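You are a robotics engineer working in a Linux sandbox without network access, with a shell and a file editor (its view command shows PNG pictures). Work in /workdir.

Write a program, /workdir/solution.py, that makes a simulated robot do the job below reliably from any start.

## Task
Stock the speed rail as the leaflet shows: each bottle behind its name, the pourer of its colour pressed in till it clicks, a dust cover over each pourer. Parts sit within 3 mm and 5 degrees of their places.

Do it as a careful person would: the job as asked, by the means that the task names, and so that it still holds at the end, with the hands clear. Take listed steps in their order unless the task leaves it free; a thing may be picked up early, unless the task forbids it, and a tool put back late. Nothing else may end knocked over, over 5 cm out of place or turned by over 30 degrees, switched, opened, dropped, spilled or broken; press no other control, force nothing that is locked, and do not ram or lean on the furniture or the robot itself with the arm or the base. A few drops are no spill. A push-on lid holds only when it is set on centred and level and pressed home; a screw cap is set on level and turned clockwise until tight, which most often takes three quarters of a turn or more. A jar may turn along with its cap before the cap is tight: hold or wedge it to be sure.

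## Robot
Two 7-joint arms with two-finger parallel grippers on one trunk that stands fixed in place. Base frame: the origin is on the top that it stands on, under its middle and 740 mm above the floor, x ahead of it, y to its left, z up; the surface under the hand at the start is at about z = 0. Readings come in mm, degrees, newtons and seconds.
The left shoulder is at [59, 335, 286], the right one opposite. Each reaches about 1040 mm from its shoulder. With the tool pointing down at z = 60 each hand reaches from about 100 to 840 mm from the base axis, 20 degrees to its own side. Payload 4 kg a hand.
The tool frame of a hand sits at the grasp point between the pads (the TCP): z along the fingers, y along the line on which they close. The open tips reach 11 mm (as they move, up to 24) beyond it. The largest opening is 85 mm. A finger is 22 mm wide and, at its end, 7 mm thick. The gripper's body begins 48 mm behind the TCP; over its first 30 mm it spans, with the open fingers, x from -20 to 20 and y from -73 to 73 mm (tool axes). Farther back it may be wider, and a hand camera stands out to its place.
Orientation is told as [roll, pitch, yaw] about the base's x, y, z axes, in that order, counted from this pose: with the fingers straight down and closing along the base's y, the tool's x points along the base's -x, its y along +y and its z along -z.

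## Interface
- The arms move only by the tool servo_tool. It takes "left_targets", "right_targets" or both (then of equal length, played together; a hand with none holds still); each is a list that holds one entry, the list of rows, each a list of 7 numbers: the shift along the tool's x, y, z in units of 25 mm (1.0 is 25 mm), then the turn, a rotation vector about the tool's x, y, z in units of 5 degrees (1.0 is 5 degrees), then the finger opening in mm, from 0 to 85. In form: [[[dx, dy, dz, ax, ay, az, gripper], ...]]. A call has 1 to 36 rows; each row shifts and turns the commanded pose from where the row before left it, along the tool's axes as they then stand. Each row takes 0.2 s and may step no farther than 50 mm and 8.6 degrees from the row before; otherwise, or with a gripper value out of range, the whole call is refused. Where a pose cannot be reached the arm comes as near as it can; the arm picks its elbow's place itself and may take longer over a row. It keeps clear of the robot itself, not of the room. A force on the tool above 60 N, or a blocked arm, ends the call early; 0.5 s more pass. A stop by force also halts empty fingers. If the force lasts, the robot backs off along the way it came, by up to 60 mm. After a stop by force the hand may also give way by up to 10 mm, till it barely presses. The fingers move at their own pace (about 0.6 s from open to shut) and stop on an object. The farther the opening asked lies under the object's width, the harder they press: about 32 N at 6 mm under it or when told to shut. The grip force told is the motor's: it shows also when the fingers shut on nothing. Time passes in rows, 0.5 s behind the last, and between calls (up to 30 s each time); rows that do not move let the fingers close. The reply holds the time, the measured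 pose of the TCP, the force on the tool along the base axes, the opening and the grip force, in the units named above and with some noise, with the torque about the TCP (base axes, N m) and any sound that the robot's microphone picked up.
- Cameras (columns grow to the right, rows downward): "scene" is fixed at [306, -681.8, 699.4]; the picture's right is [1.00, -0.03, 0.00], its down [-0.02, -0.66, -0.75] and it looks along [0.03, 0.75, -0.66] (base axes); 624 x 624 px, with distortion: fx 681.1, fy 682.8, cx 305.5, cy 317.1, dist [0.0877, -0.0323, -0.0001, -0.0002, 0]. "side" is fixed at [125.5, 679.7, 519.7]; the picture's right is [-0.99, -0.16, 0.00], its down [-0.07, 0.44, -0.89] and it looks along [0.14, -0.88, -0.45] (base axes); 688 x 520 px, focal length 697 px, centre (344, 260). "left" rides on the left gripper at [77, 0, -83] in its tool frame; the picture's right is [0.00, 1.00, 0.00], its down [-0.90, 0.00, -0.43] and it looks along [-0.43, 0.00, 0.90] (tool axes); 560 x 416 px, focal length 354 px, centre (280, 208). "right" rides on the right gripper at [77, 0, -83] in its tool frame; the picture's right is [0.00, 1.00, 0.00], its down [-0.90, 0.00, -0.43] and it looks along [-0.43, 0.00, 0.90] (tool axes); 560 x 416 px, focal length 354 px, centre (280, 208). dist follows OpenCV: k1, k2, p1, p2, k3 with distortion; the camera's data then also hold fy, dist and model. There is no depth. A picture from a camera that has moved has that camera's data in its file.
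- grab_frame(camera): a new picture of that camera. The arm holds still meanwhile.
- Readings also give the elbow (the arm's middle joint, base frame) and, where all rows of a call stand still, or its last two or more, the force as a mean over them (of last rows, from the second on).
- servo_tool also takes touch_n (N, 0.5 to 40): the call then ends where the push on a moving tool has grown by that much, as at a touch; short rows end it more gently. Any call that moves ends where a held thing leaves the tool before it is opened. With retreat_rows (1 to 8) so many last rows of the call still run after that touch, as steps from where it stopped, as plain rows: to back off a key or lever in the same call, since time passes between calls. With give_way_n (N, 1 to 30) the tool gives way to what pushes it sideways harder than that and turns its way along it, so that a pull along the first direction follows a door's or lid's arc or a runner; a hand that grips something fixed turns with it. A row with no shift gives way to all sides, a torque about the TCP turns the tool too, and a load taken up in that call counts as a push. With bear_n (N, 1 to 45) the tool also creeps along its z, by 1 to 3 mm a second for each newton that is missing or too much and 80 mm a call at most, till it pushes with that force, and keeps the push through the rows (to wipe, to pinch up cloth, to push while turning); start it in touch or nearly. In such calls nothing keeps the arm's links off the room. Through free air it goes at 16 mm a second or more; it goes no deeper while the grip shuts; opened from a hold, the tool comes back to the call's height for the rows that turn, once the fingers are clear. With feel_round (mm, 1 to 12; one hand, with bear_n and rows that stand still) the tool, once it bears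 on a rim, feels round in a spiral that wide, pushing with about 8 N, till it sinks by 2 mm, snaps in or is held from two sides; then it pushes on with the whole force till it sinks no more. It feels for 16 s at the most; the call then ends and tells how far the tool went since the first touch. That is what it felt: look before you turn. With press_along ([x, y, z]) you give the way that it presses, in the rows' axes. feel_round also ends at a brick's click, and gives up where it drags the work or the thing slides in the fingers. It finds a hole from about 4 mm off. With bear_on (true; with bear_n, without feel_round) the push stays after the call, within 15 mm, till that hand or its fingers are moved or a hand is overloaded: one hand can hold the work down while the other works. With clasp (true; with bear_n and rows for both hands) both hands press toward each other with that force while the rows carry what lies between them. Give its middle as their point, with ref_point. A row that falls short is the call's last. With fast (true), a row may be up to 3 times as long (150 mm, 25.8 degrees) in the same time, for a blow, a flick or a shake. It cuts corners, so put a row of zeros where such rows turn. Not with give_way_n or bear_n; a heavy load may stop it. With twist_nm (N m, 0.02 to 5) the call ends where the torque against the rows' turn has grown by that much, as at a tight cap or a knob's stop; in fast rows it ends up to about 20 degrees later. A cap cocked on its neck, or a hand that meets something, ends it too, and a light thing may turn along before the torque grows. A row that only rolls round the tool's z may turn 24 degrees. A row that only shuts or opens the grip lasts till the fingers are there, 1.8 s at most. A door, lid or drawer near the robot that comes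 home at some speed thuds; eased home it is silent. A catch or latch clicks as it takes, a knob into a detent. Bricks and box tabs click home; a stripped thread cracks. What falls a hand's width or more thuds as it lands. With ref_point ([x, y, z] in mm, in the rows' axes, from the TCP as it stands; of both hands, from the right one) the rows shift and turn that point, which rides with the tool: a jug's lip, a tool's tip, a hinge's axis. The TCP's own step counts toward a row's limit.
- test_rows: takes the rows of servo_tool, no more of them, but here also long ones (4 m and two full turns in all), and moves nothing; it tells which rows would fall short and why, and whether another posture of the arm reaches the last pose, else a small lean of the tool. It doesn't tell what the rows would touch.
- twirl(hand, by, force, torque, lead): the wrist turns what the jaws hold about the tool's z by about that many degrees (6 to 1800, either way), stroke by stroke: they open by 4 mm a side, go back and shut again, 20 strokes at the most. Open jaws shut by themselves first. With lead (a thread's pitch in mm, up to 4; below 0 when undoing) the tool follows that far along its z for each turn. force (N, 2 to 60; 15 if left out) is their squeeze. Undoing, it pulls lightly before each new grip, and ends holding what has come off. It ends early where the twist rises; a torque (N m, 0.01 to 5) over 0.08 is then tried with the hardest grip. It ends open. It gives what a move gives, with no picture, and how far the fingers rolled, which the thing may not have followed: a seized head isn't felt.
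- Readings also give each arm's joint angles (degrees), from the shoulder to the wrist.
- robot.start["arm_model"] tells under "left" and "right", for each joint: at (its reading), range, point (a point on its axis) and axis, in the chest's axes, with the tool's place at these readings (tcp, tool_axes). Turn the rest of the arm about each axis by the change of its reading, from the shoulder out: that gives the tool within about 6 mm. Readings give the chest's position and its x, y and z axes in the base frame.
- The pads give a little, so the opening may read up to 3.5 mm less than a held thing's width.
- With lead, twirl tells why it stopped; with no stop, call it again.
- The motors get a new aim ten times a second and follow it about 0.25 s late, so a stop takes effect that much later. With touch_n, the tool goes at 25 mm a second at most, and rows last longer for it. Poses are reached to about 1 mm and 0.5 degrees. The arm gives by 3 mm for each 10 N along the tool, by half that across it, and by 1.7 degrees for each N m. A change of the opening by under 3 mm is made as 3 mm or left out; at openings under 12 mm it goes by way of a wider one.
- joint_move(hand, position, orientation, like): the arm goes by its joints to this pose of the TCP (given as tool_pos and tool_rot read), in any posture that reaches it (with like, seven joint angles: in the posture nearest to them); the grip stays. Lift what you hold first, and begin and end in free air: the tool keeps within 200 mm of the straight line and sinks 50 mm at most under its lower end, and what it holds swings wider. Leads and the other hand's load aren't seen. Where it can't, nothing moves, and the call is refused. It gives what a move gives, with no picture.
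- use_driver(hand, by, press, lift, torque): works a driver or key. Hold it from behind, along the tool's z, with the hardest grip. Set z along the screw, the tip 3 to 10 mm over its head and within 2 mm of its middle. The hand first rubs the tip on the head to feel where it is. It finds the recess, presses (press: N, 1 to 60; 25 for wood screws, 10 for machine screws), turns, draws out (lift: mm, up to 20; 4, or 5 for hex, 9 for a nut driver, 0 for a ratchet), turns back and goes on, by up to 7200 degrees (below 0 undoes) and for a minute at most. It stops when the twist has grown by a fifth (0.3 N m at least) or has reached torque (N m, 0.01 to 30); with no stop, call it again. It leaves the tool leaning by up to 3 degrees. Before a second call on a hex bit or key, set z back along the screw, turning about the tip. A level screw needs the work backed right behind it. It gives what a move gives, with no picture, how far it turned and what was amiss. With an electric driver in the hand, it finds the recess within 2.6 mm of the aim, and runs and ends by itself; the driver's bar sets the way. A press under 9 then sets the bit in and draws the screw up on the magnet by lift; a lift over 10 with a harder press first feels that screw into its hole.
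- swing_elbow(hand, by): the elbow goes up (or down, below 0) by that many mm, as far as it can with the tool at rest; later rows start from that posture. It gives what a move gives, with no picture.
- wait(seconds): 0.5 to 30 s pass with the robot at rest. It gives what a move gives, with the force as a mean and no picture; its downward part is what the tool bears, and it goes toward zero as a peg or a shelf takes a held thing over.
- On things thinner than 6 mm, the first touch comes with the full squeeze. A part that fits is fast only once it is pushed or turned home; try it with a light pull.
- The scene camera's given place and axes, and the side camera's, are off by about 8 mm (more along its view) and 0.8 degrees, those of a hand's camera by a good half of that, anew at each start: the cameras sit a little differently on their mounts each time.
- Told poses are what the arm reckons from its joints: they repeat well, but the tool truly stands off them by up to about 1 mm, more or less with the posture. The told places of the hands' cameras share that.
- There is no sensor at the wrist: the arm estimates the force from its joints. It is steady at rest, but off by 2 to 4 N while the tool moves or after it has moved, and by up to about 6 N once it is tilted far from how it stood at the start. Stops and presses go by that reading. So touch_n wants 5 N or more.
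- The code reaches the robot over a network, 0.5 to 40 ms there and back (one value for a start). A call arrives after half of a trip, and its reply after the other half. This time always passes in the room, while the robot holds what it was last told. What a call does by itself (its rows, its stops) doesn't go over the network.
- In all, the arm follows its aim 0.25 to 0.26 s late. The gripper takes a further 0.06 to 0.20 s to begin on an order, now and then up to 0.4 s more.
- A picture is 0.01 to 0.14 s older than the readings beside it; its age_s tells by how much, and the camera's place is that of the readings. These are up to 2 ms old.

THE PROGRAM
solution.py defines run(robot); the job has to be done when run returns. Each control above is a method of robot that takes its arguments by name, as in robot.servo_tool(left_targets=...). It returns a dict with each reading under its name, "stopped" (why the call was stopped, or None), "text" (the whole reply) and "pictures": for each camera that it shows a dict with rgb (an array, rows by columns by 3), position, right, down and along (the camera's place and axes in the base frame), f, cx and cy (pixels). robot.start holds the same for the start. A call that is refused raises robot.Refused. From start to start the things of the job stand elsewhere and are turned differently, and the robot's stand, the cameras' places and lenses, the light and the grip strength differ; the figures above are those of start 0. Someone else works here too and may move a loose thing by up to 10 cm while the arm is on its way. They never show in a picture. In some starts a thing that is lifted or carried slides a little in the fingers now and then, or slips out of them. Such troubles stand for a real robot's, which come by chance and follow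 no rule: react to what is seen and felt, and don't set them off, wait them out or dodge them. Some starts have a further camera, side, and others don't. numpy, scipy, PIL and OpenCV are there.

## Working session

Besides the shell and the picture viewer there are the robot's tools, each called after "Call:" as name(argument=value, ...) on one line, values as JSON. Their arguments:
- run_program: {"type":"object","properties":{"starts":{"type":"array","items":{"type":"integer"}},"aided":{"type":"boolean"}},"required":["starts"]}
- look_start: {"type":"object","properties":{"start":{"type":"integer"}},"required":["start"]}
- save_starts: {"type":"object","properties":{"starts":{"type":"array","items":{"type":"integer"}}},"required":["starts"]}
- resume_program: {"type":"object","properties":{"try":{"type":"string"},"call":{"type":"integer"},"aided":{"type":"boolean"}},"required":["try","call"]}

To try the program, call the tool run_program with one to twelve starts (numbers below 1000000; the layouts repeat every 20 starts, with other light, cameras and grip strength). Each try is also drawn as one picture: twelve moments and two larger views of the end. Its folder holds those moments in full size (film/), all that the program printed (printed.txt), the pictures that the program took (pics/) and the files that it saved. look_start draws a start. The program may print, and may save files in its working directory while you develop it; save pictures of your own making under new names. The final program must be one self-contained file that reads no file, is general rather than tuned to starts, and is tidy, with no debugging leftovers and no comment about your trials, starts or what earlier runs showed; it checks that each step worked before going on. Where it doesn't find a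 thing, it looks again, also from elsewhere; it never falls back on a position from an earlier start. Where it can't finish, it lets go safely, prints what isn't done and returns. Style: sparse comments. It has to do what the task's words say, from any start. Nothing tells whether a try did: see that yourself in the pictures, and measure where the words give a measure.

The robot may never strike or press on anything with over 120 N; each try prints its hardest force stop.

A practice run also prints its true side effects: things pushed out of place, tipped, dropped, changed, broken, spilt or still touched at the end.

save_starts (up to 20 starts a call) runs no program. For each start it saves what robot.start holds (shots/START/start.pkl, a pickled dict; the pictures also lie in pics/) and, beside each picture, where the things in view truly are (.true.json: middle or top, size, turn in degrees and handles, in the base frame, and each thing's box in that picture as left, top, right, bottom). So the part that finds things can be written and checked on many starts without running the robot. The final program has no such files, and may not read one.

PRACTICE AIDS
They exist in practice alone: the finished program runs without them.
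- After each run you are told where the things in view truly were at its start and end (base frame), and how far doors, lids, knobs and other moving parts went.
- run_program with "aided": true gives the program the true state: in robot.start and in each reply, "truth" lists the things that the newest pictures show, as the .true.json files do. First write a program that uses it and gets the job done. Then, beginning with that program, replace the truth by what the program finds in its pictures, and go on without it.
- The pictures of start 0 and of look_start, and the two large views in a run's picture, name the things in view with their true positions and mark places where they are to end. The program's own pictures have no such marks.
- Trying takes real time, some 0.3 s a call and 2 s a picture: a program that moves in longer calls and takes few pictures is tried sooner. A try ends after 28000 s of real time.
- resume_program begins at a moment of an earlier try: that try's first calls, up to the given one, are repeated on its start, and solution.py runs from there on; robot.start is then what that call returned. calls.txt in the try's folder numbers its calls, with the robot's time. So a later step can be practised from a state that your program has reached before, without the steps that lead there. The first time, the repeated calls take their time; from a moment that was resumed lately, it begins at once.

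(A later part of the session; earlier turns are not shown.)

View /workdir/runs/030_start93/film.png

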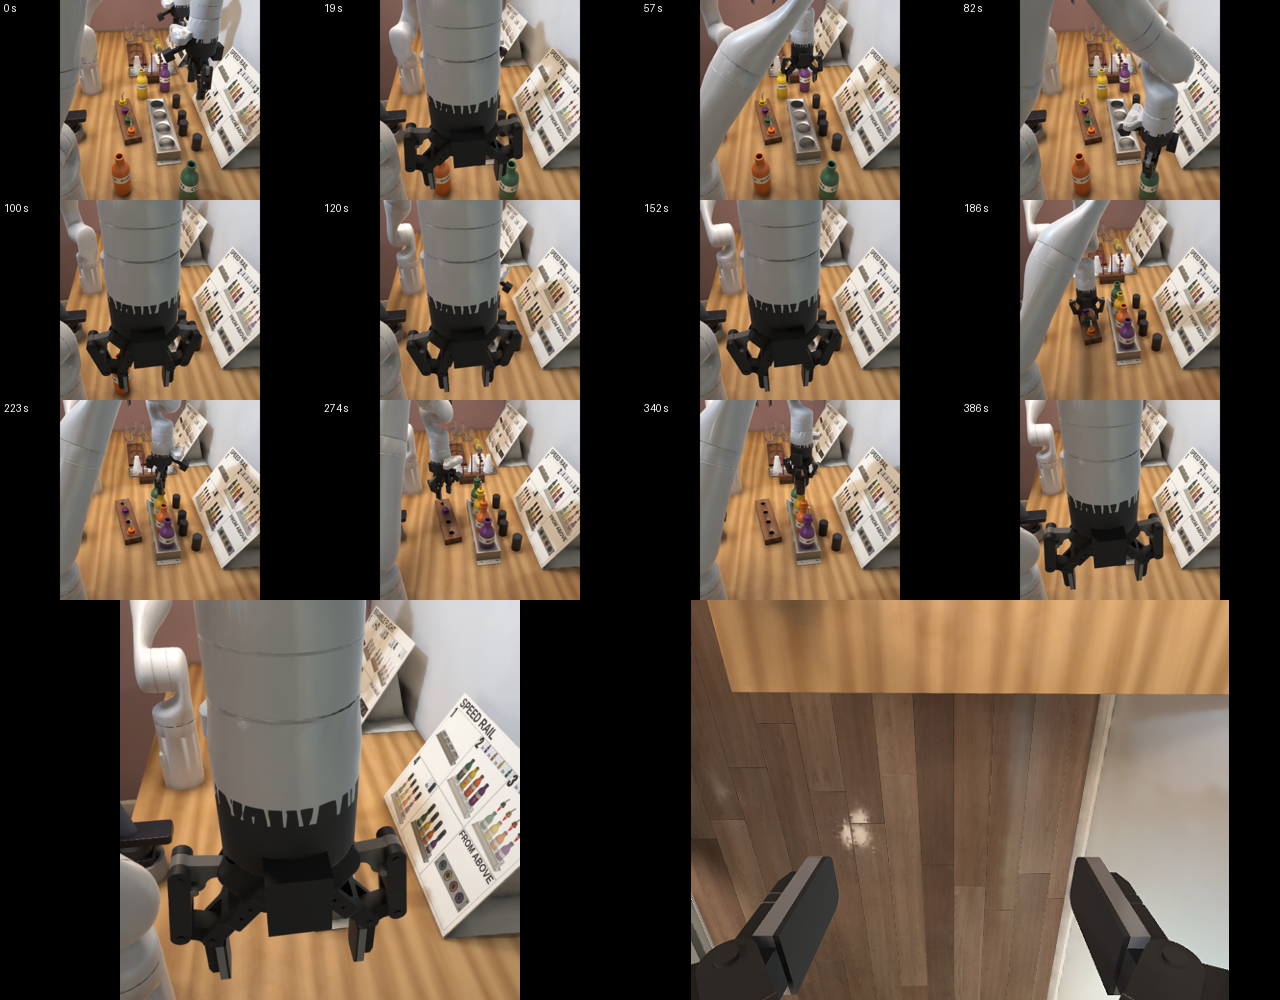

